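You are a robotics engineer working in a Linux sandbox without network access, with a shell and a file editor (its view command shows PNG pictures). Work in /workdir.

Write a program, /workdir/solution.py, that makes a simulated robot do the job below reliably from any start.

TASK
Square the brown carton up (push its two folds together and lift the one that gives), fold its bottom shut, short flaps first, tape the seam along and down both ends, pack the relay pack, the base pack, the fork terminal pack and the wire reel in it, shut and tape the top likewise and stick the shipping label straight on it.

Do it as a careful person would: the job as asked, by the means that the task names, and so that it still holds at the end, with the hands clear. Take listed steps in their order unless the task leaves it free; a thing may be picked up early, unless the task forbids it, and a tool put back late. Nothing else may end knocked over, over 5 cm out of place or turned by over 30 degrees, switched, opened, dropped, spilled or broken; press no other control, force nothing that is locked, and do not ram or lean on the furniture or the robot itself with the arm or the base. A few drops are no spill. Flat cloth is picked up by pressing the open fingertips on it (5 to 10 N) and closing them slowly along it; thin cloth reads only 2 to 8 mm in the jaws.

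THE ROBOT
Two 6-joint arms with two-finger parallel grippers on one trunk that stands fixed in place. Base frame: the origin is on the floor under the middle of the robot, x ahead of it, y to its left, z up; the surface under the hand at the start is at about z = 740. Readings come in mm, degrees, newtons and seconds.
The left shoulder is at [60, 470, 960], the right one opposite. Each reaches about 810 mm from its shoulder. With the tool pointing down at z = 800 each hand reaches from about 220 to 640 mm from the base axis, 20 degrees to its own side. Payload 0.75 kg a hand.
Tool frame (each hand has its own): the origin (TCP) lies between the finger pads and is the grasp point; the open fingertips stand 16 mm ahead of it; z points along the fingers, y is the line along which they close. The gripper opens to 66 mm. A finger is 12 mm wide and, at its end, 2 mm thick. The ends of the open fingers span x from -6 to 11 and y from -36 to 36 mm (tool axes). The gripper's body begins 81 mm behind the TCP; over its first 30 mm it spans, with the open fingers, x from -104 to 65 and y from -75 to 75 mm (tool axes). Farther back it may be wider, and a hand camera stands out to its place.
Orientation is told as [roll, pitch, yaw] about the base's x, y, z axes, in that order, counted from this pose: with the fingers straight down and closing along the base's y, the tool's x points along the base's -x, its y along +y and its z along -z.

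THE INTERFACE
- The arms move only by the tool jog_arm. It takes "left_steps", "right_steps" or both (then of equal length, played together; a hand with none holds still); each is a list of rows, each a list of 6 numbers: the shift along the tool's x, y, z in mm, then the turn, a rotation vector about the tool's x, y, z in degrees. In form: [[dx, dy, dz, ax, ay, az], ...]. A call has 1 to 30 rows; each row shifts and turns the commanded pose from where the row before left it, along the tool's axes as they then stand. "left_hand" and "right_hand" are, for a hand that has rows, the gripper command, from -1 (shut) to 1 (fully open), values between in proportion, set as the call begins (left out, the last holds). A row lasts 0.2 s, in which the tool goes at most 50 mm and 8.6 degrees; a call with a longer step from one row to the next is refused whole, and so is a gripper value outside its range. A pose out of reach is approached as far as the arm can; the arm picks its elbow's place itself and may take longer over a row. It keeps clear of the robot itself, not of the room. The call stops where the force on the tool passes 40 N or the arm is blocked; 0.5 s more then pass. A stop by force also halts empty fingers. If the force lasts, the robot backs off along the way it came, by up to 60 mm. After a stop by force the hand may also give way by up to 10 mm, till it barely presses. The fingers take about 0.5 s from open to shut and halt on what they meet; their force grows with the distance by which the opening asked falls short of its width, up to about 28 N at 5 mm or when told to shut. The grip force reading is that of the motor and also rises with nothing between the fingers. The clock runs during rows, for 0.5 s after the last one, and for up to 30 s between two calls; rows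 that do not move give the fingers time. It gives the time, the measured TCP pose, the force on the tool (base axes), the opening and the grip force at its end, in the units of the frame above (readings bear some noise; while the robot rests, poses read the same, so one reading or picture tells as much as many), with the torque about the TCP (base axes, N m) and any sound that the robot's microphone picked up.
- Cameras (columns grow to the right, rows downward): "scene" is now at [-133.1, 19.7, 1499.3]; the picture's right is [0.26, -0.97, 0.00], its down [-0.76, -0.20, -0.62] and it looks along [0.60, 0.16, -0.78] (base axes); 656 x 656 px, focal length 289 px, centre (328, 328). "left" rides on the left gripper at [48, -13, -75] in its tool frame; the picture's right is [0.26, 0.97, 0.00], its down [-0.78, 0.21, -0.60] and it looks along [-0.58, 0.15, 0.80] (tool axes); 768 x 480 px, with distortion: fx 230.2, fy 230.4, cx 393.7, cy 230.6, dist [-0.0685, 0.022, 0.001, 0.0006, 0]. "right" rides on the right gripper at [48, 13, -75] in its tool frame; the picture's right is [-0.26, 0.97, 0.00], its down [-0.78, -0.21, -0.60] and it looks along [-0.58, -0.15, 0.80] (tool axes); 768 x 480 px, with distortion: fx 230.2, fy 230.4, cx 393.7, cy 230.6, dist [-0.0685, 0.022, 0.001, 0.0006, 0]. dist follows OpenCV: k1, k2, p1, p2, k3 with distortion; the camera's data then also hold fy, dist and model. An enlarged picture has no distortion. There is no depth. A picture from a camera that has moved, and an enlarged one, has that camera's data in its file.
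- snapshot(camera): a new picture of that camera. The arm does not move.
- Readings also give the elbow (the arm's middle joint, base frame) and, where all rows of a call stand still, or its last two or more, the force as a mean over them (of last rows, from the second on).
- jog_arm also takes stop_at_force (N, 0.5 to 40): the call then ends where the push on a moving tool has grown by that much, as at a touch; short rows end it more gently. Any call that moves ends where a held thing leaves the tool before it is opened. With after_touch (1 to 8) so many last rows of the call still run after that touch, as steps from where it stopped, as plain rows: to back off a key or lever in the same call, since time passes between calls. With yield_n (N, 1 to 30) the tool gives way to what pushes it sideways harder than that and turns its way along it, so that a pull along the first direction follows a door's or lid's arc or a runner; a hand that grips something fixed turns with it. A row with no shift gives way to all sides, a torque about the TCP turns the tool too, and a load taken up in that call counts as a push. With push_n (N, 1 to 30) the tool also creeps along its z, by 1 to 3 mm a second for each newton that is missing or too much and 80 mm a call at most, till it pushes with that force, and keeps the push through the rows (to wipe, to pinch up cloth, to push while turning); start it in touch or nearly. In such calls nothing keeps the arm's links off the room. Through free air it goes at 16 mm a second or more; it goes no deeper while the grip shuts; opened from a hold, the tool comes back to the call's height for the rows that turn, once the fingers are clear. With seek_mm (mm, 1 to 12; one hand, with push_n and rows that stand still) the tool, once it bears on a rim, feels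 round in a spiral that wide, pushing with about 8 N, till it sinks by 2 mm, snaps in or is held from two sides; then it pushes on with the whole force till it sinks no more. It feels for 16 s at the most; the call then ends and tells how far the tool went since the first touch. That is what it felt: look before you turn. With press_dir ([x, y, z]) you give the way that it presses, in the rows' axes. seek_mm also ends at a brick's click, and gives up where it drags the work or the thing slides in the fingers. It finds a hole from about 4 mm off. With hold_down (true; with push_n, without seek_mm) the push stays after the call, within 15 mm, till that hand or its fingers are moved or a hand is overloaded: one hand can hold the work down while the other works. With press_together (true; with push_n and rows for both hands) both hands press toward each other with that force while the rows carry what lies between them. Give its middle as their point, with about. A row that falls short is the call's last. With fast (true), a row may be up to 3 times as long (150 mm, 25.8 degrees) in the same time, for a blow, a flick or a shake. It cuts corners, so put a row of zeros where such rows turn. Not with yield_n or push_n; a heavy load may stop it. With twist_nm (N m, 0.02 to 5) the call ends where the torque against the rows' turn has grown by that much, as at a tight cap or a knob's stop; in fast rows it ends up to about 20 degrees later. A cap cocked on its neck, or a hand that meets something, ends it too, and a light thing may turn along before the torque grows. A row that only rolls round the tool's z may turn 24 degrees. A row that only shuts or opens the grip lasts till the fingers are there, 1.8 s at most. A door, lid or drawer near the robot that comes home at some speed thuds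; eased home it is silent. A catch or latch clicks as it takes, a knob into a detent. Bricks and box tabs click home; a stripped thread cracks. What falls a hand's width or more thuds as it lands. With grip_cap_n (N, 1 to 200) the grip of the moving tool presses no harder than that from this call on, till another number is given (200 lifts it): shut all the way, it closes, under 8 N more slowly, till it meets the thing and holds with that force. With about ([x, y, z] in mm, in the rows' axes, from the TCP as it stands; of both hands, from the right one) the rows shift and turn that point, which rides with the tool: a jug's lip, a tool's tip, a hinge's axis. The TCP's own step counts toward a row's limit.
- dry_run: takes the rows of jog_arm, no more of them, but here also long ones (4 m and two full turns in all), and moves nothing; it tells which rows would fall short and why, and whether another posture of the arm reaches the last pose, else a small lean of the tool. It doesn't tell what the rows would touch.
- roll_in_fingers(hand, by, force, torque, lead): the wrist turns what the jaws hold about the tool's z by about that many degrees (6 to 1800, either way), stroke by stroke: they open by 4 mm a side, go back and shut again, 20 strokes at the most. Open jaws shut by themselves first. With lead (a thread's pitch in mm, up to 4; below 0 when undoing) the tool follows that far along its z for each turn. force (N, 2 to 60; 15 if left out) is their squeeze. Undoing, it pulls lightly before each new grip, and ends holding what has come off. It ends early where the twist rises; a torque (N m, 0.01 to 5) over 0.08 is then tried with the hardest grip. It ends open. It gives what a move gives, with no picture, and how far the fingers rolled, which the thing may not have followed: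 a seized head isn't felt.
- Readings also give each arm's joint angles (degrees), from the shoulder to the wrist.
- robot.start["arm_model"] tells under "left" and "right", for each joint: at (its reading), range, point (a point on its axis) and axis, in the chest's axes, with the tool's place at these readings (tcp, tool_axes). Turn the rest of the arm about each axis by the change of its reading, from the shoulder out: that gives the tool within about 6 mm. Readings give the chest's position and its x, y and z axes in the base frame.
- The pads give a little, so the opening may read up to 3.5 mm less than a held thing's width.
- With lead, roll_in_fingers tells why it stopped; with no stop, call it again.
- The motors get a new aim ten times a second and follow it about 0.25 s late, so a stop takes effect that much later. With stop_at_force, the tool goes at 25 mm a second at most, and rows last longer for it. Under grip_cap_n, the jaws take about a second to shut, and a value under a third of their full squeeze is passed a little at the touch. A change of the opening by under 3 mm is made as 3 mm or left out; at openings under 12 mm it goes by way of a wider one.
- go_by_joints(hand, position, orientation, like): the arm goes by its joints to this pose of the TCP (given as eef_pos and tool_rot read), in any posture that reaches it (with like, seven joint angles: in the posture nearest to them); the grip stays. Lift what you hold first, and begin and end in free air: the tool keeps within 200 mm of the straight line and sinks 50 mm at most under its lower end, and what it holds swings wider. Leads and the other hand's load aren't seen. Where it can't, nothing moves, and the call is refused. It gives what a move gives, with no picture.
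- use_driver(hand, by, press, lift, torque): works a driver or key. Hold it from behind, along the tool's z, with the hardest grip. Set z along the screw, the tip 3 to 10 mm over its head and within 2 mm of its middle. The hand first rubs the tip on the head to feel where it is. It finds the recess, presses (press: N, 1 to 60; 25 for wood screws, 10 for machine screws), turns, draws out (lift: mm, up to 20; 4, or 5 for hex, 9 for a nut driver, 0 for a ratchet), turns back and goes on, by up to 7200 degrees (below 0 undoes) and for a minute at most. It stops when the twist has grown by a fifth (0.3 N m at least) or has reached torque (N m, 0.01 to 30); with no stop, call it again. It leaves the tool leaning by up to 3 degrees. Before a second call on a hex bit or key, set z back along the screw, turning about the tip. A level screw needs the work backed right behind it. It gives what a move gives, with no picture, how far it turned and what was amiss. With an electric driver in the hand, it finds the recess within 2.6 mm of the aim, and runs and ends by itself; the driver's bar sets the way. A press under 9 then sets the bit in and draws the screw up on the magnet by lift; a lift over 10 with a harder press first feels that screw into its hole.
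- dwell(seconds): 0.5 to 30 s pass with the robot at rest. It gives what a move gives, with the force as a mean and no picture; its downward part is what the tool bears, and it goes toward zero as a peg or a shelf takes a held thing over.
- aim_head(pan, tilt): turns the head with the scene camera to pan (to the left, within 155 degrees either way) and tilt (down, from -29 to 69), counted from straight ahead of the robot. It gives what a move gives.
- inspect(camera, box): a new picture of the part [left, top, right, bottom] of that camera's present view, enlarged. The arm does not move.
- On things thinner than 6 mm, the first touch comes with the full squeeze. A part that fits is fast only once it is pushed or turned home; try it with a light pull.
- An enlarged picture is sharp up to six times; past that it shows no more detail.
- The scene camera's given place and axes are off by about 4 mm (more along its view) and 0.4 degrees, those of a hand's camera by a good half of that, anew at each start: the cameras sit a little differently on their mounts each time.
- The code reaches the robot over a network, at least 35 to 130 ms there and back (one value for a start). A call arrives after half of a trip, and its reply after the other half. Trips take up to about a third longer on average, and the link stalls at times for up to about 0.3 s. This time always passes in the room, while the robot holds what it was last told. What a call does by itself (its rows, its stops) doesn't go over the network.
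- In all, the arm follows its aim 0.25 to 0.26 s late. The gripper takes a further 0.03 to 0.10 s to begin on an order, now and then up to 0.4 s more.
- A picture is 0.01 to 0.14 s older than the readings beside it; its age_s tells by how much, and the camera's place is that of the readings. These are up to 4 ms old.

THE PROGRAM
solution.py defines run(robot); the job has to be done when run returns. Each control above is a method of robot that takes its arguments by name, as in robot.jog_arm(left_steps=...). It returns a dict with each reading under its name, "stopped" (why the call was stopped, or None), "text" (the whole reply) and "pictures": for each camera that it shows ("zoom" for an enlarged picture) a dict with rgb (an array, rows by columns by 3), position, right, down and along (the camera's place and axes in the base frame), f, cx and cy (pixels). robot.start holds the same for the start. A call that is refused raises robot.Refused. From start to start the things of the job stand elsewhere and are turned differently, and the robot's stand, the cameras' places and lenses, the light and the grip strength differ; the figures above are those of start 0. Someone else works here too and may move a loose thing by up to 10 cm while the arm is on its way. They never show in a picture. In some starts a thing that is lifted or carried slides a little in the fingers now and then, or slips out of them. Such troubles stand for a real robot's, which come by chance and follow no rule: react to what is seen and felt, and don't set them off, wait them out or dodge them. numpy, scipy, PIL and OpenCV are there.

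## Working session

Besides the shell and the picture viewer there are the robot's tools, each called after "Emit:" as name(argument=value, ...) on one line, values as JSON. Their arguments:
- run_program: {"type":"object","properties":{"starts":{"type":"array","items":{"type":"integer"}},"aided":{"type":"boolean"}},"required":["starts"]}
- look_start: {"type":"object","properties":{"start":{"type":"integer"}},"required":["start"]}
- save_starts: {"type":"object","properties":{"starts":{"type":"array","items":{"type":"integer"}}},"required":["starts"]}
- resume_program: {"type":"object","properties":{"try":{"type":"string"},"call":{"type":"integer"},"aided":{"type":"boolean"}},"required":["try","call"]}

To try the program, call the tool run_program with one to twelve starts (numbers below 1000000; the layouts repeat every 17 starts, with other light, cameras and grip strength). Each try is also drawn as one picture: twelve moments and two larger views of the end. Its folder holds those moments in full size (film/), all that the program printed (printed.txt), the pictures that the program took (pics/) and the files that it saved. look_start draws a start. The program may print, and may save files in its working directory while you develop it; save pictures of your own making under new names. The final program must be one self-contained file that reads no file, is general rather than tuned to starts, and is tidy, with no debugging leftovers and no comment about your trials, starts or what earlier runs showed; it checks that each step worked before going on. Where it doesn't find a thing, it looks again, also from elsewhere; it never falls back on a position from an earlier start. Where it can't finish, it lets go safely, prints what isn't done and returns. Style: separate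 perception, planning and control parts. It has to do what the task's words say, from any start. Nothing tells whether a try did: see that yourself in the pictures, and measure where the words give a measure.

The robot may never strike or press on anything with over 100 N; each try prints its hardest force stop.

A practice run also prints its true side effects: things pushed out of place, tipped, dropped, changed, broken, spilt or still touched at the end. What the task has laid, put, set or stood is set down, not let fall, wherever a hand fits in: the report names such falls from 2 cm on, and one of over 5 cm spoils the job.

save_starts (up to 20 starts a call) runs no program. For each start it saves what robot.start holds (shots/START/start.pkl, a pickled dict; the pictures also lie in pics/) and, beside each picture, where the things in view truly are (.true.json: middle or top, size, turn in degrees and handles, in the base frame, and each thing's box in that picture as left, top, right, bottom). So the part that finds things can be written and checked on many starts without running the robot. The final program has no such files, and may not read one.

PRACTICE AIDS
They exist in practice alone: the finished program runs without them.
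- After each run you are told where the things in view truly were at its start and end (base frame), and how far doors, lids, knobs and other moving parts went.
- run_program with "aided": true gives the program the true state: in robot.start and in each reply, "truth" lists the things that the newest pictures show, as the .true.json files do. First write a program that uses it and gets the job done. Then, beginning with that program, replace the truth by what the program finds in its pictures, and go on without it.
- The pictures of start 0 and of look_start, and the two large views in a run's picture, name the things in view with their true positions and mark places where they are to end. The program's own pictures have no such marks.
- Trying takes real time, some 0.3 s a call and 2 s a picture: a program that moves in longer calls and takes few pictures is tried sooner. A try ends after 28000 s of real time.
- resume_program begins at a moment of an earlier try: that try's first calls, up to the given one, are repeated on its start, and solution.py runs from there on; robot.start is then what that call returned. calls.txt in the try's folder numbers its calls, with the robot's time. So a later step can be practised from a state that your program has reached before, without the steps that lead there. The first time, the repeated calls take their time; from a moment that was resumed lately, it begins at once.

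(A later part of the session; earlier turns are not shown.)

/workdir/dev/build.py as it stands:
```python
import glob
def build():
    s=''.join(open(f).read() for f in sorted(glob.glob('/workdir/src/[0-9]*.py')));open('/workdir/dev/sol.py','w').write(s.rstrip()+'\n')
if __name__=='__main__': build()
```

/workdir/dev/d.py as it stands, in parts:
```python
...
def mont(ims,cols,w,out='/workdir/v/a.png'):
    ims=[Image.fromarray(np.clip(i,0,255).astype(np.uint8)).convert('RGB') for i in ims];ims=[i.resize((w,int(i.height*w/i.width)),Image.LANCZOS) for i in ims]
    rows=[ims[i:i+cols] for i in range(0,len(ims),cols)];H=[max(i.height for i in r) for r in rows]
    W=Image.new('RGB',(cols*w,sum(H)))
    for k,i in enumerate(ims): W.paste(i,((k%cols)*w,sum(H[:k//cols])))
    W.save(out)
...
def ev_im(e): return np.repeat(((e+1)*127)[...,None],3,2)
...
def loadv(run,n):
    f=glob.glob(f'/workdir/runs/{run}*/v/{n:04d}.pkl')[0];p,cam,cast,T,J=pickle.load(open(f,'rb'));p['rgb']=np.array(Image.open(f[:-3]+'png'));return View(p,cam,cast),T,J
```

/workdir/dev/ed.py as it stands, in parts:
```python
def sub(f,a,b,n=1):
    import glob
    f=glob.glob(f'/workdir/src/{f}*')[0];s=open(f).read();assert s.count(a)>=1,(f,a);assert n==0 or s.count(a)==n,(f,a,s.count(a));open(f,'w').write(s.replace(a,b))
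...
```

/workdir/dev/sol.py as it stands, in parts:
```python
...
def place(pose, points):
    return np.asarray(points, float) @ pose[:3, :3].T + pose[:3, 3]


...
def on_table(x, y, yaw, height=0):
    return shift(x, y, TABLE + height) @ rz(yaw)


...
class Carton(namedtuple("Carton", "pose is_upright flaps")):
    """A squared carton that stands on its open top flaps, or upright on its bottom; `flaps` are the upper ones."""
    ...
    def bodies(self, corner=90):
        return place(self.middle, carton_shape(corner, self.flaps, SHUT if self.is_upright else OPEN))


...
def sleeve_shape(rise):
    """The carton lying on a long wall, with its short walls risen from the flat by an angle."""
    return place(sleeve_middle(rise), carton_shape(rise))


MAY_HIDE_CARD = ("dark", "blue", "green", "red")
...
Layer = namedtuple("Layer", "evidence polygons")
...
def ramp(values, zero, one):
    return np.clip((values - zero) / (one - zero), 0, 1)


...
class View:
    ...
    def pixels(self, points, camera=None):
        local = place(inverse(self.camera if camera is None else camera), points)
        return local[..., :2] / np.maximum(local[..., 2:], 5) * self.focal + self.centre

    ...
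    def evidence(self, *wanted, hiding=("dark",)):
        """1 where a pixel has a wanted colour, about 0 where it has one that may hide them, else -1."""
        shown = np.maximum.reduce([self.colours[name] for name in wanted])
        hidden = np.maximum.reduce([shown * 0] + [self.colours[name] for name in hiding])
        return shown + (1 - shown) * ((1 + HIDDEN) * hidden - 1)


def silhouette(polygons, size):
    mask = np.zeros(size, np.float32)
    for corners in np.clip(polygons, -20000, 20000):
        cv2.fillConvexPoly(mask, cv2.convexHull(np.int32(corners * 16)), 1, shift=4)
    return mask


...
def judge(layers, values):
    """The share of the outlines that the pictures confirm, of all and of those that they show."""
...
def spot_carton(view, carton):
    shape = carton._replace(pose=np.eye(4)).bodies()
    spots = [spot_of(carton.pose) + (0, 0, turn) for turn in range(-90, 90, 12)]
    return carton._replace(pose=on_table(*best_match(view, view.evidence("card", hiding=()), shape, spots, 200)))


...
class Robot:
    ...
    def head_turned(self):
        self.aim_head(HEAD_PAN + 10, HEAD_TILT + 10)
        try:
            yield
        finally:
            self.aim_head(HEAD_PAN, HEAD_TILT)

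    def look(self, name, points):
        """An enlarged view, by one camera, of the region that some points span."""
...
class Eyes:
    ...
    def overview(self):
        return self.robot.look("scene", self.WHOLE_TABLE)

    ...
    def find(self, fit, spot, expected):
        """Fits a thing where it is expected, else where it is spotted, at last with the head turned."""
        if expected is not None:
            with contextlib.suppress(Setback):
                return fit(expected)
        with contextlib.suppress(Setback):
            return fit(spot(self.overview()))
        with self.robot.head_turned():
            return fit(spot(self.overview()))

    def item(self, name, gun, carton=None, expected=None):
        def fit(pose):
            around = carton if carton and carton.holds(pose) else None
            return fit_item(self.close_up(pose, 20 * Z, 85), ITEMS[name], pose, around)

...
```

View /workdir/v/a.png

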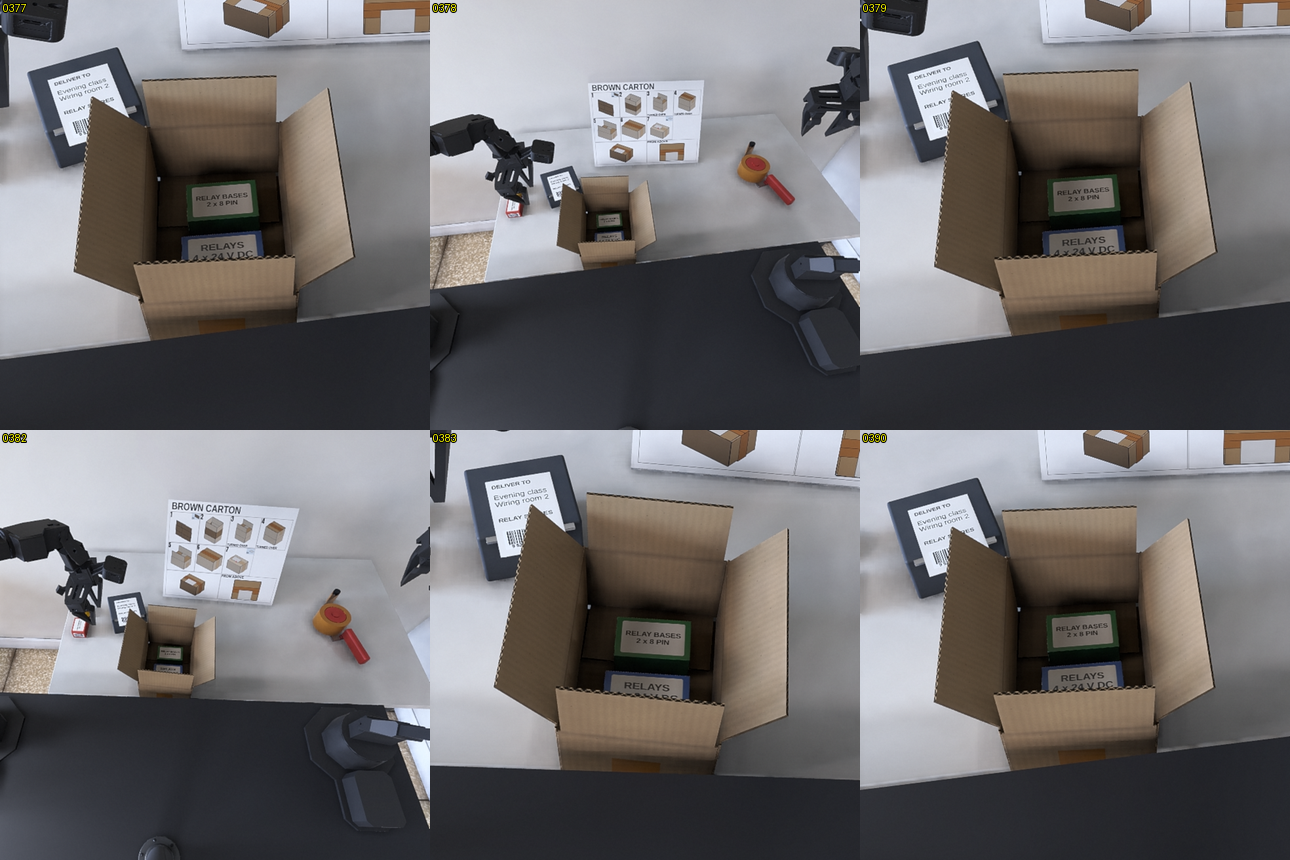

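```bash
cd /workdir; sed -n 1,150p src/30_perception.py; cat dev/d.py | head -40
```

```text
# ----------------------------------------------------------------------------------------------
# Perception: pictures, colours and outlines
# ----------------------------------------------------------------------------------------------

Layer = namedtuple("Layer", "evidence polygons")
Outline = namedtuple("Outline", "body first second share normals")
Fit = namedtuple("Fit", "values seen agreement")
HIDDEN = 0.15


def ramp(values, zero, one):
    return np.clip((values - zero) / (one - zero), 0, 1)


def camera_pose(picture):
    left, _, right = np.linalg.svd(np.column_stack([picture["right"], picture["down"], picture["along"]]))
    return make_pose(picture["position"], left @ right)


def sample(image, pixels, outside=0):
    return cv2.remap(image, np.float32(pixels), None, cv2.INTER_LINEAR, borderValue=outside)


class View:
    """A picture with its camera's pose. `cast` is the colour in which that camera shows the grey table."""

    def __init__(self, picture, camera, cast=None):
        self.camera = camera
        self.focal = picture["f"]
        self.centre = np.array([picture["cx"], picture["cy"]]) - 0.5
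        self.rgb = np.asarray(picture["rgb"])
        self.cast = cast

    def table_colour(self):
        grid = block(range(300, 600, 10), range(-600, 260, 10), (TABLE,))
        colours = sample(self.rgb, self.pixels(grid)[None])[0]
        paleness = colours.min(1)
        return np.median(colours[paleness >= np.percentile(paleness[paleness > 0], 70)], axis=0)

    def pixels(self, points, camera=None):
        local = place(inverse(self.camera if camera is None else camera), points)
        return local[..., :2] / np.maximum(local[..., 2:], 5) * self.focal + self.centre

    def points(self, pixels, height):
        """Where the rays through pixels meet a level plane."""
        rays = (np.asarray(pixels, float) - self.centre) / self.focal
        rays = np.concatenate([rays, np.ones_like(rays[..., :1])], -1) @ self.camera[:3, :3].T
        return self.camera[:3, 3] + rays * (height - self.camera[2, 3]) / rays[..., 2:]

    def colours(self):
        """For each colour, how surely each pixel has it, from 0 to 1."""
        cast = self.table_colour() if self.cast is None else self.cast
        red, green, blue = np.moveaxis(np.float32((cv2.GaussianBlur(self.rgb, (0, 0), 0.8) + 3.0) / cast), -1, 0)
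        light = np.maximum.reduce([red, green, blue])
        warm, cold = np.log(red / green), np.log(blue / green)
        vivid = np.log(light / np.minimum.reduce([red, green, blue]))
        return {
            "card": (ramp(warm - cold, 0.2, 0.36) * ramp(warm, 0.02, 0.1) * ramp(warm, 0.6, 0.5)
                     * ramp(cold, -0.06, -0.14) * ramp(cold, -1.0, -0.8) * ramp(light, 1.5, 1.3)),
            "red": ramp(warm + 0.6 * cold, 0.22, 0.42) * ramp(warm, 0.2, 0.4),
            "orange": ramp(warm - cold, 0.6, 0.8) * ramp(warm, 0.25, 0.32),
            "yellow": ramp(cold, -0.5, -0.9) * ramp(warm, 0.42, 0.34) * ramp(warm, -0.1, 0),
            "green": ramp(warm, -0.12, -0.3) * ramp(cold, 0, -0.12),
            "blue": ramp(cold - warm, 0.3, 0.55) * ramp(cold, 0.1, 0.2),
            "white": ramp(light, 0.55, 0.85) * ramp(vivid, 0.34, 0.2),
            "dark": ramp(light, 0.5, 0.36) * ramp(vivid, 0.7, 0.5),
            "slate": ramp(light, 0.68, 0.55) * ramp(cold - warm, -0.02, 0.05) * ramp(vivid, 0.5, 0.35),
            "grey": ramp(light, 0.4, 0.5) * ramp(light, 1.45, 1.3) * ramp(vivid, 0.18, 0.12),
        }

    def evidence(self, *wanted, hiding=("dark",)):
        """1 where a pixel has a wanted colour, about 0 where it has one that may hide them, else -1."""
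        shown = np.maximum.reduce([self.colours[name] for name in wanted])
        hidden = np.maximum.reduce([shown * 0] + [self.colours[name] for name in hiding])
        return shown + (1 - shown) * ((1 + HIDDEN) * hidden - 1)


def silhouette(polygons, size):
    mask = np.zeros(size, np.float32)
    for corners in np.clip(polygons, -20000, 20000):
        cv2.fillConvexPoly(mask, cv2.convexHull(np.int32(corners * 16)), 1, shift=4)
    return mask


def outline_points(outline, polygons):
    first, second = polygons[outline.body, outline.first], polygons[outline.body, outline.second]
    return first + (second - first) * outline.share[:, None]


def trace(polygons, size, spacing=6):
    """Points along the joint outline of projected convex bodies, as places on their edges."""
    rows = []
    for body, corners in enumerate(polygons):
        hull = cv2.convexHull(np.float32(corners), returnPoints=False).ravel()
        for first, second in zip(hull, np.roll(hull, -1)):
            edge = corners[second] - corners[first]
            count = min(150, int(length(edge) / spacing + 0.6))
            rows += [(body, first, second, (k + 0.5) / count, *(edge[::-1] * (1, -1) / length(edge)))
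                     for k in range(count)]
    rows = np.reshape(rows or [(0, 0, 0, 0, 1, 0)], (-1, 6))
    outline = Outline(*rows[:, :3].T.astype(int), rows[:, 3], rows[:, 4:])
    beyond = outline_points(outline, polygons) + outline.normals * np.reshape((2.5, 7), (2, 1, 1))
    free = sample(silhouette(polygons, size), beyond, outside=1).max(0) < 0.5
    return Outline(*(part[free] for part in outline))


def profiles(evidence, outline, points, reach):
    """The evidence along each normal of an outline, from inside to outside."""
    if not len(points):
        return np.zeros((0, 2 * reach + 1))
    return sample(evidence, points[:, None] + outline.normals[:, None] * np.arange(-reach, reach + 1)[:, None])


def find_edges(evidence, outline, points, reach):
    """How far out from each outline point the thing's edge is seen, and whether it is seen at all."""
    wide = 8
    sums = np.pad(np.cumsum(profiles(evidence, outline, points, reach + wide), 1), ((0, 0), (1, 0)))
    middle = np.arange(wide, sums.shape[1] - wide)
    steps = [(2 * sums[:, middle] - sums[:, middle - width] - sums[:, middle + width]) / width for width in (wide, 3)]
    offsets = middle - reach - wide - 0.5
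    score = steps[0] + steps[1] - 0.5 * np.abs(offsets) / (reach + 5)
    rows, best = np.arange(len(points)), np.clip(score.argmax(1), 1, len(middle) - 2)
    before, peak, after = (score[rows, best + k] for k in (-1, 0, 1))
    fraction = np.clip((after - before) / np.maximum(4 * peak - 2 * before - 2 * after, 1e-3), -0.5, 0.5)
    return offsets[best] + fraction, steps[0][rows, best] > 1.35


def judge(layers, values):
    """The share of the outlines that the pictures confirm, of all and of those that they show."""
    confirmed = refuted = total = 0
    for evidence, polygons in layers:
        outline = trace(polygons(values), evidence.shape)
        across = profiles(evidence, outline, outline_points(outline, polygons(values)), 6)
        inner, outer = across[:, :3].mean(1), across[:, -3:].mean(1)
        confirmed += np.sum((inner > 0.4) & (outer < -0.4))
        refuted += np.sum((inner < -0.4) | (outer > 0.5))
        total += len(inner)
    return Fit(values, confirmed / max(total, 1), confirmed / max(confirmed + refuted, 1))


def fit_outlines(layers, guess, spread, reaches=(40, 25, 15, 8, 5, 5), noise=4.0):
    """Adjusts values, each held near its guess by its spread, until the outlines lie on the edges seen."""
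    guess, spread = np.asarray(guess, float), np.asarray(spread, float)
    scaled = np.zeros(len(guess))
    for reach in reaches:
        values = guess + scaled * spread
        slopes, gaps = [], []
        for evidence, polygons in layers:
            outline = trace(polygons(values), evidence.shape)
import sys,pickle,glob;sys.path.insert(0,'/workdir/dev')
import build;build.build()
from sol import *
import sol
from PIL import Image,ImageDraw
np.set_printoptions(precision=2,suppress=True,linewidth=170)
def loadD(pat='06[02]*'): return {f.split('/')[-2]:pickle.load(open(f,'rb')) for f in sorted(glob.glob(f'/workdir/runs/{pat}/D.pkl'))}
def mont(ims,cols,w,out='/workdir/v/a.png'):
    ims=[Image.fromarray(np.clip(i,0,255).astype(np.uint8)).convert('RGB') for i in ims];ims=[i.resize((w,int(i.height*w/i.width)),Image.LANCZOS) for i in ims]
    rows=[ims[i:i+cols] for i in range(0,len(ims),cols)];H=[max(i.height for i in r) for r in rows]
    W=Image.new('RGB',(cols*w,sum(H)))
    for k,i in enumerate(ims): W.paste(i,((k%cols)*w,sum(H[:k//cols])))
    W.save(out)
import os,json
if os.path.exists('/workdir/v/a.png'): os.remove('/workdir/v/a.png')
def shot_truth(s):
    T={}
    for f in glob.glob(f'/workdir/shots/{s}/pics/*.true.json'):
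        tr=json.load(open(f));T.update({t['name']:t for t in (tr if isinstance(tr,list) else tr['things'])})
    return T
def true_flat(T):
    t=T['brown carton inside'];return on_table(*t['top'][:2],t['yaw']+90)@shift(44.5)
def overlay(view,polys,col=(0,255,0),im=None):
    im=np.ascontiguousarray(view.rgb).copy() if im is None else im
    o=trace(polys,im.shape[:2],4)
    for p in outline_points(o,polys): cv2.circle(im,(int(p[0]*16),int(p[1]*16)),10,col,-1,cv2.LINE_AA,4)
    return im
def ev_im(e): return np.repeat(((e+1)*127)[...,None],3,2)
def fixcast(D,name=None):
    c=D['wide'].table_colour()
    for k,v in D.items():
        if isinstance(v,View): v.cast=c
    for h in SIDE:
        c=np.median([v.table_colour() for q,v in D[h]],0)
        for q,v in D[h]: v.cast=c
def loadv(run,n):
    f=glob.glob(f'/workdir/runs/{run}*/v/{n:04d}.pkl')[0];p,cam,cast,T,J=pickle.load(open(f,'rb'));p['rgb']=np.array(Image.open(f[:-3]+'png'));return View(p,cam,cast),T,J
```

```bash
cd /workdir; cat > dev/cs.py <<'E'
from d import *
import re
seen=set();ims=[]
for f in sorted(glob.glob('/workdir/runs/*/log.txt'),reverse=True):
    run=f.split('/')[-2];s=run.split('start')[1]
    if s in seen: continue
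    L=open(f).read().split('\n');c=[(int(L[i-1].split()[0]),l) for i,l in enumerate(L) if 'fit carton' in l and 'insp' in L[i-1]]
    g=lambda x:np.array(list(map(float,re.search(r'\[([^]]*)\]',x)[1].split())))
    c=[(n,g(l),l.split(']')[1]) for n,l in c if g(l)[5]<-30]
    if not c: continue
    seen.add(s);n,val,sc=c[0];v,T,J=loadv(run,n);C=Carton(on_table(*val[:3]),True,tuple(val[4:]))
    m=silhouette(v.pixels(C.bodies()),v.rgb.shape[:2]);k=lambda a:np.ones((a,a))
    inn=(cv2.erode(m,k(9))-cv2.erode(m,k(21)))>0;out=(cv2.dilate(m,k(41))-cv2.dilate(m,k(11)))>0
    r,gr,b=np.moveaxis(np.float32((cv2.GaussianBlur(v.rgb,(0,0),.8)+3.)/v.cast),-1,0);w,cl=np.log(r/gr),np.log(b/gr)
    out&=gr>.4
    print(s,sc,np.int32(v.cast),'in w-c',np.percentile((w-cl)[inn],(3,15,50,97)),'w',np.percentile(w[inn],(3,15)),'c',np.percentile(cl[inn],(97,85)),'out',np.percentile((w-cl)[out],(50,90,98)))
    if s=='113': ims+=[v.rgb,ev_im(v.evidence('card','orange',hiding=MAY_HIDE_CARD))]
mont(ims,2,500);print(MAY_HIDE_CARD)
E
cd dev; python3 cs.py
```

```text
120  0.62 0.99 [160 154 144] in w-c [-0.    0.34  0.4   0.62] w [0.04 0.13] c [ 0.02 -0.21] out [0.04 0.07 0.09]
118  0.70 1.00 [148 130 115] in w-c [-0.01  0.35  0.42  0.63] w [0.02 0.15] c [ 0.04 -0.2 ] out [0.06 0.11 0.15]
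116  0.63 1.00 [153 149 146] in w-c [0.17 0.33 0.41 0.7 ] w [0.1  0.14] c [-0.06 -0.19] out [0.03 0.08 0.1 ]
114  0.60 0.97 [183 170 159] in w-c [-0.01  0.32  0.41  0.65] w [0.01 0.13] c [ 0.03 -0.19] out [0.06 0.1  0.12]
113  0.40 0.74 [149 150 157] in w-c [-0.07  0.24  0.4   0.71] w [0.01 0.1 ] c [ 0.05 -0.15] out [0.04 0.09 0.1 ]
102  0.70 1.00 [166 155 149] in w-c [-0.04  0.34  0.39  0.56] w [-0.    0.13] c [ 0.04 -0.21] out [0.04 0.15 0.17]
105  0.74 0.87 [183 179 175] in w-c [0.33 0.35 0.4  1.43] w [0.13 0.14] c [-0.2  -0.21] out [0.04 0.27 0.33]
10  0.77 0.90 [153 145 149] in w-c [0.34 0.36 0.41 1.43] w [0.14 0.14] c [-0.2  -0.22] out [0.03 0.25 0.3 ]
('dark', 'blue', 'green', 'red')
```

View /workdir/v/a.png

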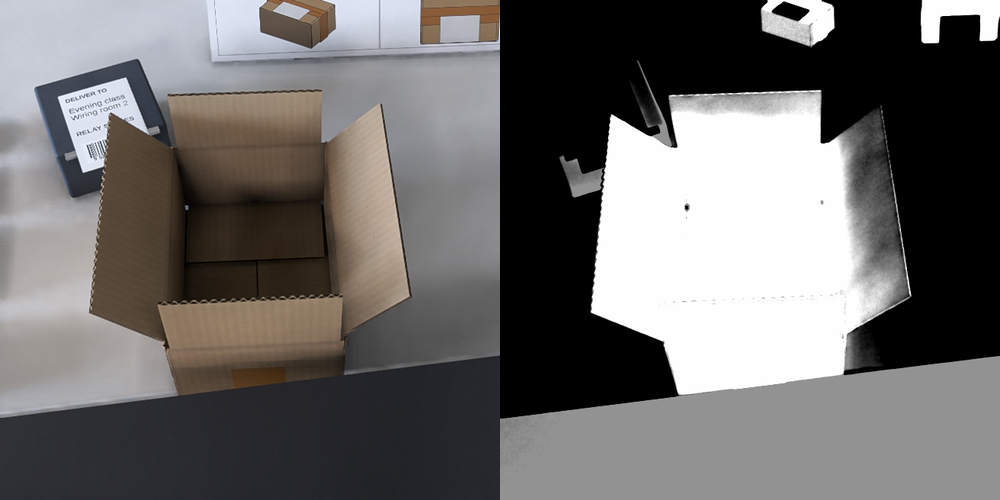

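```bash
cd /workdir; cat dev/ed.py; cat > /tmp/e.py <<'E'
import sys;sys.path.insert(0,'/workdir/dev')
from ed import *
sub('30','''            "card": (ramp(warm - cold, 0.2, 0.36) * ramp(warm, 0.02, 0.1) * ramp(warm, 0.6, 0.5)
                     * ramp(cold, -0.06, -0.14)''','''            "card": (ramp(warm - cold + sheen, 0.2, 0.36) * ramp(warm, 0.02, 0.08) * ramp(warm, 0.6, 0.5)
                     * ramp(cold, -0.05, -0.11)''')
sub('30','''        return {
            "card"''','''        sheen = 0.11 * ramp(light, 0.7, 1)
        return {
            "card"''')
sub('55','''        if expected is not None:
            with contextlib.suppress(Setback):
                return fit(expected)
        with contextlib.suppress(Setback):
            return fit(spot(self.overview()))
        with self.robot.head_turned():
            return fit(spot(self.overview()))
''','''        def look():
            if expected is not None:
                with contextlib.suppress(Setback):
                    return fit(expected)
            return fit(spot(self.overview()))

        with contextlib.suppress(Setback):
            return look()
        with self.robot.head_turned():
            return look()
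''')
sub('35','range(-90, 90, 12)]','range(-48, 49, 12)]')
E
python3 /tmp/e.py; cat > dev/rg.py <<'E'
"""re-judge logged carton fits with present colours"""
from d import *
import re
g=lambda x:np.array(list(map(float,re.search(r'\[([^]]*)\]',x)[1].split())))
for f in sorted(sum((glob.glob(f'/workdir/runs/{p}*/log.txt') for p in sys.argv[1:]),[])):
    run=f.split('/')[-2];L=open(f).read().split('\n');R=[];step=0
    for i,l in enumerate(L):
        if 'checkpoint' in l: step=int(l.split()[-1])
        if ('fit carton' in l or 'fit lying' in l) and 'insp' in L[i-1]:
            n,val=int(L[i-1].split()[0]),g(l);old=list(map(float,l.split(']')[1].split()))
            if old[1]<.5 or step==9: continue
            v,T,J=loadv(run,n)
            P=Carton(on_table(*val[:3]),step>9,tuple(val[4:])).bodies(val[3]) if len(val)>4 else place(on_table(*val[:3]),sleeve_shape(val[3]))
            F=judge([Layer(v.evidence(*('card','orange')[:1+(len(val)>4)],hiding=MAY_HIDE_CARD),lambda _:v.pixels(P))],0);R.append((*old,F.seen,F.agreement,n))
    if R: R=np.array(R);print(run,len(R),'min old',R[:,:2].min(0),'new',R[:,2:4].min(0),'at',R[R[:,2:4].argmin(0),4],'worst change',(R[:,2:4]-R[:,:2]).min(0))
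E
cd dev; python3 rg.py 088 095 101
```

```text
def sub(f,a,b,n=1):
    import glob
    f=glob.glob(f'/workdir/src/{f}*')[0];s=open(f).read();assert s.count(a)>=1,(f,a);assert n==0 or s.count(a)==n,(f,a,s.count(a));open(f,'w').write(s.replace(a,b))
def put(f,name,text):
    """replace a top-level def or a method"""
    import glob,re
    f=glob.glob(f'/workdir/src/{f}*')[0];s=open(f).read();m=re.search(rf'^( *)def {name}\(',s,re.M);assert m,name;ind=len(m[1])
    L=s[m.start():].split('\n');k=1
    while k<len(L) and (not L[k].strip() or len(L[k])-len(L[k].lstrip())>ind): k+=1
    while not L[k-1].strip(): k-=1
    open(f,'w').write(s[:m.start()]+text.strip('\n')+'\n'+'\n'.join(L[k:]))
def add(f,text,method=False):
    import glob
    f=glob.glob(f'/workdir/src/{f}*')[0];s=open(f).read().rstrip('\n');open(f,'w').write(s+('\n\n' if method else '\n\n\n')+text.strip('\n')+'\n\n\n')
088_start0 10 min old [0.66 0.99] new [0.66 0.99] at [237. 205.] worst change [-0.01 -0.  ]
088_start10 42 min old [0.69 0.78] new [0.64 0.75] at [136. 506.] worst change [-0.11 -0.12]
088_start2 2 min old [0.92 1.  ] new [0.92 1.  ] at [11. 11.] worst change [-0.01  0.  ]
088_start8 11 min old [0.69 0.92] new [0.65 0.88] at [219. 167.] worst change [-0.05 -0.05]
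095_start102 14 min old [0.67 0.99] new [0.67 0.99] at [137. 186.] worst change [-0.01  0.  ]
095_start103 13 min old [0.64 1.  ] new [0.64 1.  ] at [198. 244.] worst change [-0.01 -0.  ]
095_start104 26 min old [0.53 0.79] new [0.53 0.79] at [409. 241.] worst change [-0.02 -0.02]
095_start105 40 min old [0.67 0.8 ] new [0.65 0.69] at [147. 306.] worst change [-0.09 -0.19]
095_start106 2 min old [0.86 0.9 ] new [0.85 0.87] at [66. 66.] worst change [-0.01 -0.03]
095_start110 2 min old [1. 1.] new [1. 1.] at [11. 11.] worst change [0. 0.]
095_start113 30 min old [0.33 0.63] new [0.32 0.61] at [211. 332.] worst change [-0.12 -0.14]
095_start114 2 min old [0.93 1.  ] new [0.95 1.  ] at [11. 11.] worst change [0. 0.]
095_start116 2 min old [0.92 1.  ] new [0.92 1.  ] at [11. 11.] worst change [0. 0.]
095_start118 33 min old [0.34 0.63] new [0.34 0.63] at [185. 185.] worst change [-0.01 -0.01]
101_start102 41 min old [0.58 0.75] new [0.58 0.75] at [130. 190.] worst change [-0.01 -0.01]
101_start110 13 min old [0.6  0.87] new [0.58 0.84] at [175. 175.] worst change [-0.02 -0.03]
101_start113 32 min old [0.33 0.66] new [0.55 0.81] at [225. 202.] worst change [-0.01 -0.02]
101_start114 43 min old [0.55 0.86] new [0.55 0.85] at [175. 239.] worst change [-0.02 -0.02]
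101_start116 44 min old [0.56 0.82] new [0.56 0.82] at [265. 542.] worst change [-0.01 -0.01]
101_start118 53 min old [0.5  0.73] new [0.5  0.73] at [160. 222.] worst change [-0.01 -0.01]
101_start120 42 min old [0.48 0.76] new [0.5  0.77] at [231. 231.] worst change [-0.   -0.02]
101_start123 2 min old [0.89 0.95] new [0.85 0.87] at [66. 66.] worst change [-0.04 -0.08]
```

```bash
cd /workdir/dev; cat > t1.py <<'E'
from d import *
ims=[]
for run,n in (('095_start105',306),('088_start10',506),('095_start113',332),('101_start118',222),('101_start120',231),('101_start102',190)):
    v,T,J=loadv(run,n);ims+=[v.rgb,ev_im(v.evidence('card','orange',hiding=MAY_HIDE_CARD))]
mont(ims,4,300)
E
python3 t1.py; cd ..; grep -A1 -E "^(222) t" runs/101_start118/log.txt; grep -A1 -E "^(231) t" runs/101_start120/log.txt;grep -A1 -E "^(190) t" runs/101_start102/log.txt
```

```text
222 t479 insp see_carton:1956  
   fit carton [327.3 -85.2 -15.   88.9  -0.7  -0.4   0.3   0.1] 0.57 0.73
231 t491 insp see_carton:1956  
   fit carton [328.2 -54.  -15.8  89.7   0.3  -0.3   0.1   9.8] 0.48 0.76
190 t402 insp see_carton:1956  
   fit carton [339.2 -54.  -20.4  87.    1.5   0.9  -2.5  -2.6] 0.64 0.75
```

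View /workdir/v/a.png

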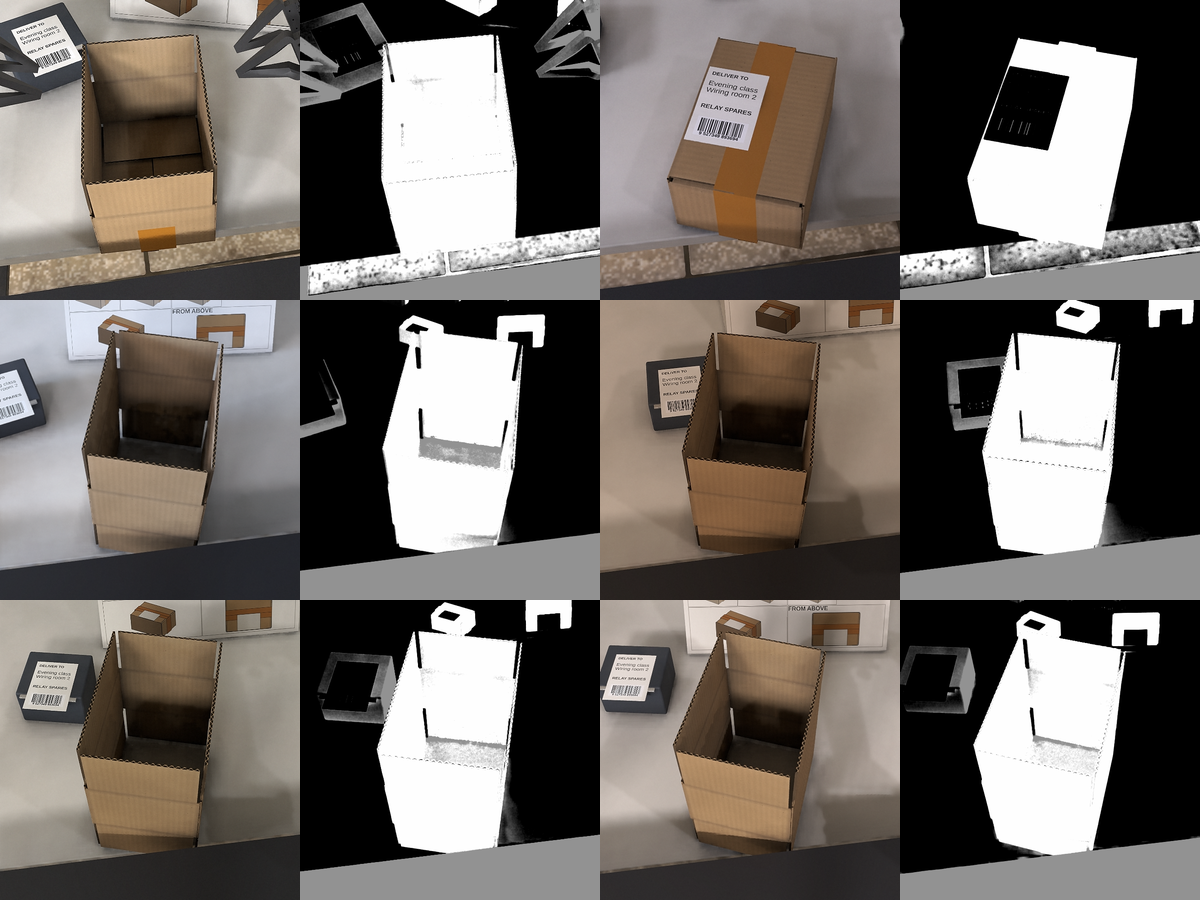

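```bash
cd /workdir; sed -n 1,117p src/20_models.py | grep -v '^$' | sed -n 4,100p; sed -n 150,208p src/30_perception.py
```

```text
TABLE = 740
HALF_LENGTH, HALF_WIDTH, HALF_HEIGHT, FLAP, CARD = 110, 75, 50.7, 75, 3
SHORT_HINGE_DROP = 3.5
CREASE_SECONDS, CREASE_FORCE, CREASE_SHARE = 18, 3, 0.6
WALL_OVERBEND, FLAP_SPREAD = 137, -75
OPEN, SHUT = (0, 0, 0, 0), (90, 90, 90, 90)
def on_table(x, y, yaw, height=0):
    return shift(x, y, TABLE + height) @ rz(yaw)
def spot_of(pose):
    return np.array([*pose[:2, 3], yaw_of(pose)])
def carton_shape(corner=90, upper=OPEN, lower=OPEN):
    """Walls and flaps about the carton's middle. Flap angles, inward, are for the +x, +y, -x and -y sides."""
    across = HALF_WIDTH * np.array([cos(corner), sin(corner), 0])
    bodies = []
    for index in range(4):
        is_long = index % 2
        half = HALF_LENGTH if is_long else HALF_WIDTH
        wall = rz(180 * (index // 2)) @ (shift(*across) @ rz(90) if is_long
                                         else shift(HALF_LENGTH) @ rz(corner - 90)) @ shift(CARD / 2)
        faces = (-CARD / 2, CARD / 2)
        hinge = HALF_HEIGHT - (0 if is_long else SHORT_HINGE_DROP)
        flap = block(faces, (2.3 - half, half - 2.3), (0, FLAP + 0.5))
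        bodies.append(place(wall, block(faces, (-half - 1, half + 1), (-hinge, hinge))))
        bodies.append(place(wall @ shift(z=hinge) @ ry(-upper[index]), flap))
        bodies.append(place(wall @ rx(180) @ shift(z=hinge) @ ry(-lower[index]), flap))
    return np.array(bodies)
class Carton(namedtuple("Carton", "pose is_upright flaps")):
    """A squared carton that stands on its open top flaps, or upright on its bottom; `flaps` are the upper ones."""
    @property
    def middle(self):
        return self.pose @ shift(z=HALF_HEIGHT + (CARD / 2 if self.is_upright else FLAP + 0.5))
    @property
    def rim(self):
        """The frame at the height of the long flaps' hinges."""
        return self.middle @ shift(z=HALF_HEIGHT)
    @property
    def short_flaps(self):
        return self.flaps[::2]
    @property
    def long_flaps(self):
        return self.flaps[1::2]
    def with_short_flaps(self, far, near):
        return self._replace(flaps=(far, self.flaps[1], near, self.flaps[3]))
    def with_long_flaps(self, left, right):
        return self._replace(flaps=(self.flaps[0], left, self.flaps[2], right))
    def local(self, pose):
        return place(inverse(self.pose), pose[:3, 3])
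    def holds(self, pose):
        return bool((np.abs(self.local(pose)[:2]) < (HALF_LENGTH, HALF_WIDTH)).all())
    def bodies(self, corner=90):
        return place(self.middle, carton_shape(corner, self.flaps, SHUT if self.is_upright else OPEN))
def sleeve_middle(rise):
    """The middle of a lying carton, from the middle of its lowest wall; its z points to the bottom flaps."""
    return make_pose((0, -HALF_WIDTH * cos(rise), CARD + HALF_WIDTH * sin(rise)), np.column_stack([-Y, Z, -X]))
def sleeve_shape(rise):
    """The carton lying on a long wall, with its short walls risen from the flat by an angle."""
    return place(sleeve_middle(rise), carton_shape(rise))
MAY_HIDE_CARD = ("dark", "blue", "green", "red")
FLAT_RISE = 2
FLAT_CARTON = sleeve_shape(FLAT_RISE)
Item = namedtuple("Item", "colour size is_round")
ITEMS = {"relay pack": Item("blue", (90, 50, 38), False),
         "base pack": Item("green", (82, 52, 34), False),
         "fork terminal pack": Item("red", (66, 46, 30), False),
         "wire reel": Item("yellow", (56, 56, 36), True)}
def box_shape(long, wide, high):
    return shape_of(block((-long / 2, long / 2), (-wide / 2, wide / 2), (0, high)))
REEL_DISC = shape_of(drum(0, 0, 19.2, (36,)))
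LABEL_LENGTH, LABEL_WIDTH, FEEDER_HEIGHT = 114, 76, 75
LABEL = box_shape(LABEL_LENGTH, LABEL_WIDTH, 0.2)
FED_LABEL = LABEL + FEEDER_HEIGHT * Z
FEEDER = box_shape(118, 120, FEEDER_HEIGHT) + 26 * X
GUN_HEIGHT = 29
GUN_HANDLE = np.vstack([block((-154.5, -26), (-23, -8), (-13, 13)), block((-151, -29), (-26.5, -4.5), (-13, 13)),
                        block((-151, -29), (-23, -8), (-17, 17))])
GUN = shape_of(GUN_HANDLE, drum(34, 10.5, 52.2, (-25, 25), 32))
ROLLER, ROLLER_RADIUS = np.array([141.5, -50.5, 0]), 12
GUN_WITH_TAPE = shape_of(*GUN, np.vstack([drum(*ROLLER[:2], ROLLER_RADIUS, (-24, 24), 12), block((75,), (35,), (-24, 24))]))
HAND_BODY = np.vstack([block((-6, 11), (-36, 36), (0,)), block((-25, 25), (-75, 75), (-97, -127)),
                       block((-104,), (-22, 22), (-106, -151)), block((65,), (-20, 20), (-97,)),
                       block((-35, 35), (-35, 35), (-250,))])
        for evidence, polygons in layers:
            outline = trace(polygons(values), evidence.shape)
            points = outline_points(outline, polygons(values))
            offsets, seen = find_edges(evidence, outline, points, reach)
            moves = [outline_points(outline, polygons(values + nudge)) - points for nudge in np.diag(spread / 100)]
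            slopes.append((np.array(moves) * outline.normals).sum(2).T[seen] * 100)
            gaps.append(offsets[seen])
        slopes, gaps = np.vstack(slopes), np.concatenate(gaps)
        change = np.zeros(len(guess))
        for tolerance in reach / np.array([1, 2, 3, 4, 4]):
            weights = 1 / (1 + ((gaps - slopes @ change) / tolerance) ** 2) / noise ** 2
            change = np.linalg.solve(slopes.T * weights @ slopes + np.eye(len(guess)),
                                     slopes.T * weights @ gaps - scaled)
        scaled += change
    return judge(layers, guess + scaled * spread)


def slide_to_match(view, evidence, shape, spot, within):
    """Slides a shape over the table to where it covers the most evidence; gives that amount and the place."""
    scale = 4
    small = cv2.resize(evidence, None, fx=1 / scale, fy=1 / scale, interpolation=cv2.INTER_AREA)
    spot = np.array(spot, float)
    for reach in (within, within / 4 + 10, 8):
        bodies = place(on_table(*spot), shape)
        middle = bodies.mean((0, 1))
        margin = math.ceil(reach * view.focal / length(middle - view.camera[:3, 3]) / scale)
        mask = silhouette((view.pixels(bodies) + 0.5) / scale - 0.5, small.shape)
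        _, score, _, best = cv2.minMaxLoc(cv2.matchTemplate(np.pad(small, margin), mask, cv2.TM_CCORR))
        spot[:2] += (view.points(view.pixels(middle) + (np.array(best) - margin) * scale, middle[2]) - middle)[:2]
    return score, spot


def best_match(view, evidence, shape, spots, within):
    return max((slide_to_match(view, evidence, shape, spot, within) for spot in spots), key=lambda match: match[0])[1]


def fit_on_table(view, evidence, shape, spot):
    layer = Layer(evidence, lambda values: view.pixels(place(on_table(*values), shape)))
    return fit_outlines([layer], spot, (30, 30, 30))


def calibrate(scene, spot, sightings, mounts):
    """The errors of the joints' readings and of the cameras' mounts, from many views of the flat carton."""
    def corrected(values):
        parts = dict(zip(("scene", "left", "right"), np.reshape(values[3:21], (3, 6))))
        return ({name: mounts[name] @ from_step(step) for name, step in parts.items()},
                dict(zip(SIDE, np.reshape(values[21:], (2, 6)))))

    def polygons(view, name, joints, values):
        true_mounts, offsets = corrected(values)
        carrier = hand_pose(name, joints + offsets[name]) if name in SIDE else np.eye(4)
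        return view.pixels(place(on_table(*values[:3]), FLAT_CARTON), carrier @ true_mounts[name])

    layers = [Layer(view.evidence("card", hiding=MAY_HIDE_CARD), functools.partial(polygons, view, name, joints))
              for name, joints, view in [("scene", None, scene), *sightings]]
    spread = np.repeat((20, 4, 0.4, 1.8, 0.25, 1.8, 0.25, 0.8, 2.5, 0.8, 2.5), 3)
    fit = fit_outlines(layers, np.r_[spot, np.zeros(30)], spread, reaches=(90, 60, 40, 25, 15, 8, 5, 5))
    return fit, *corrected(fit.values)
```

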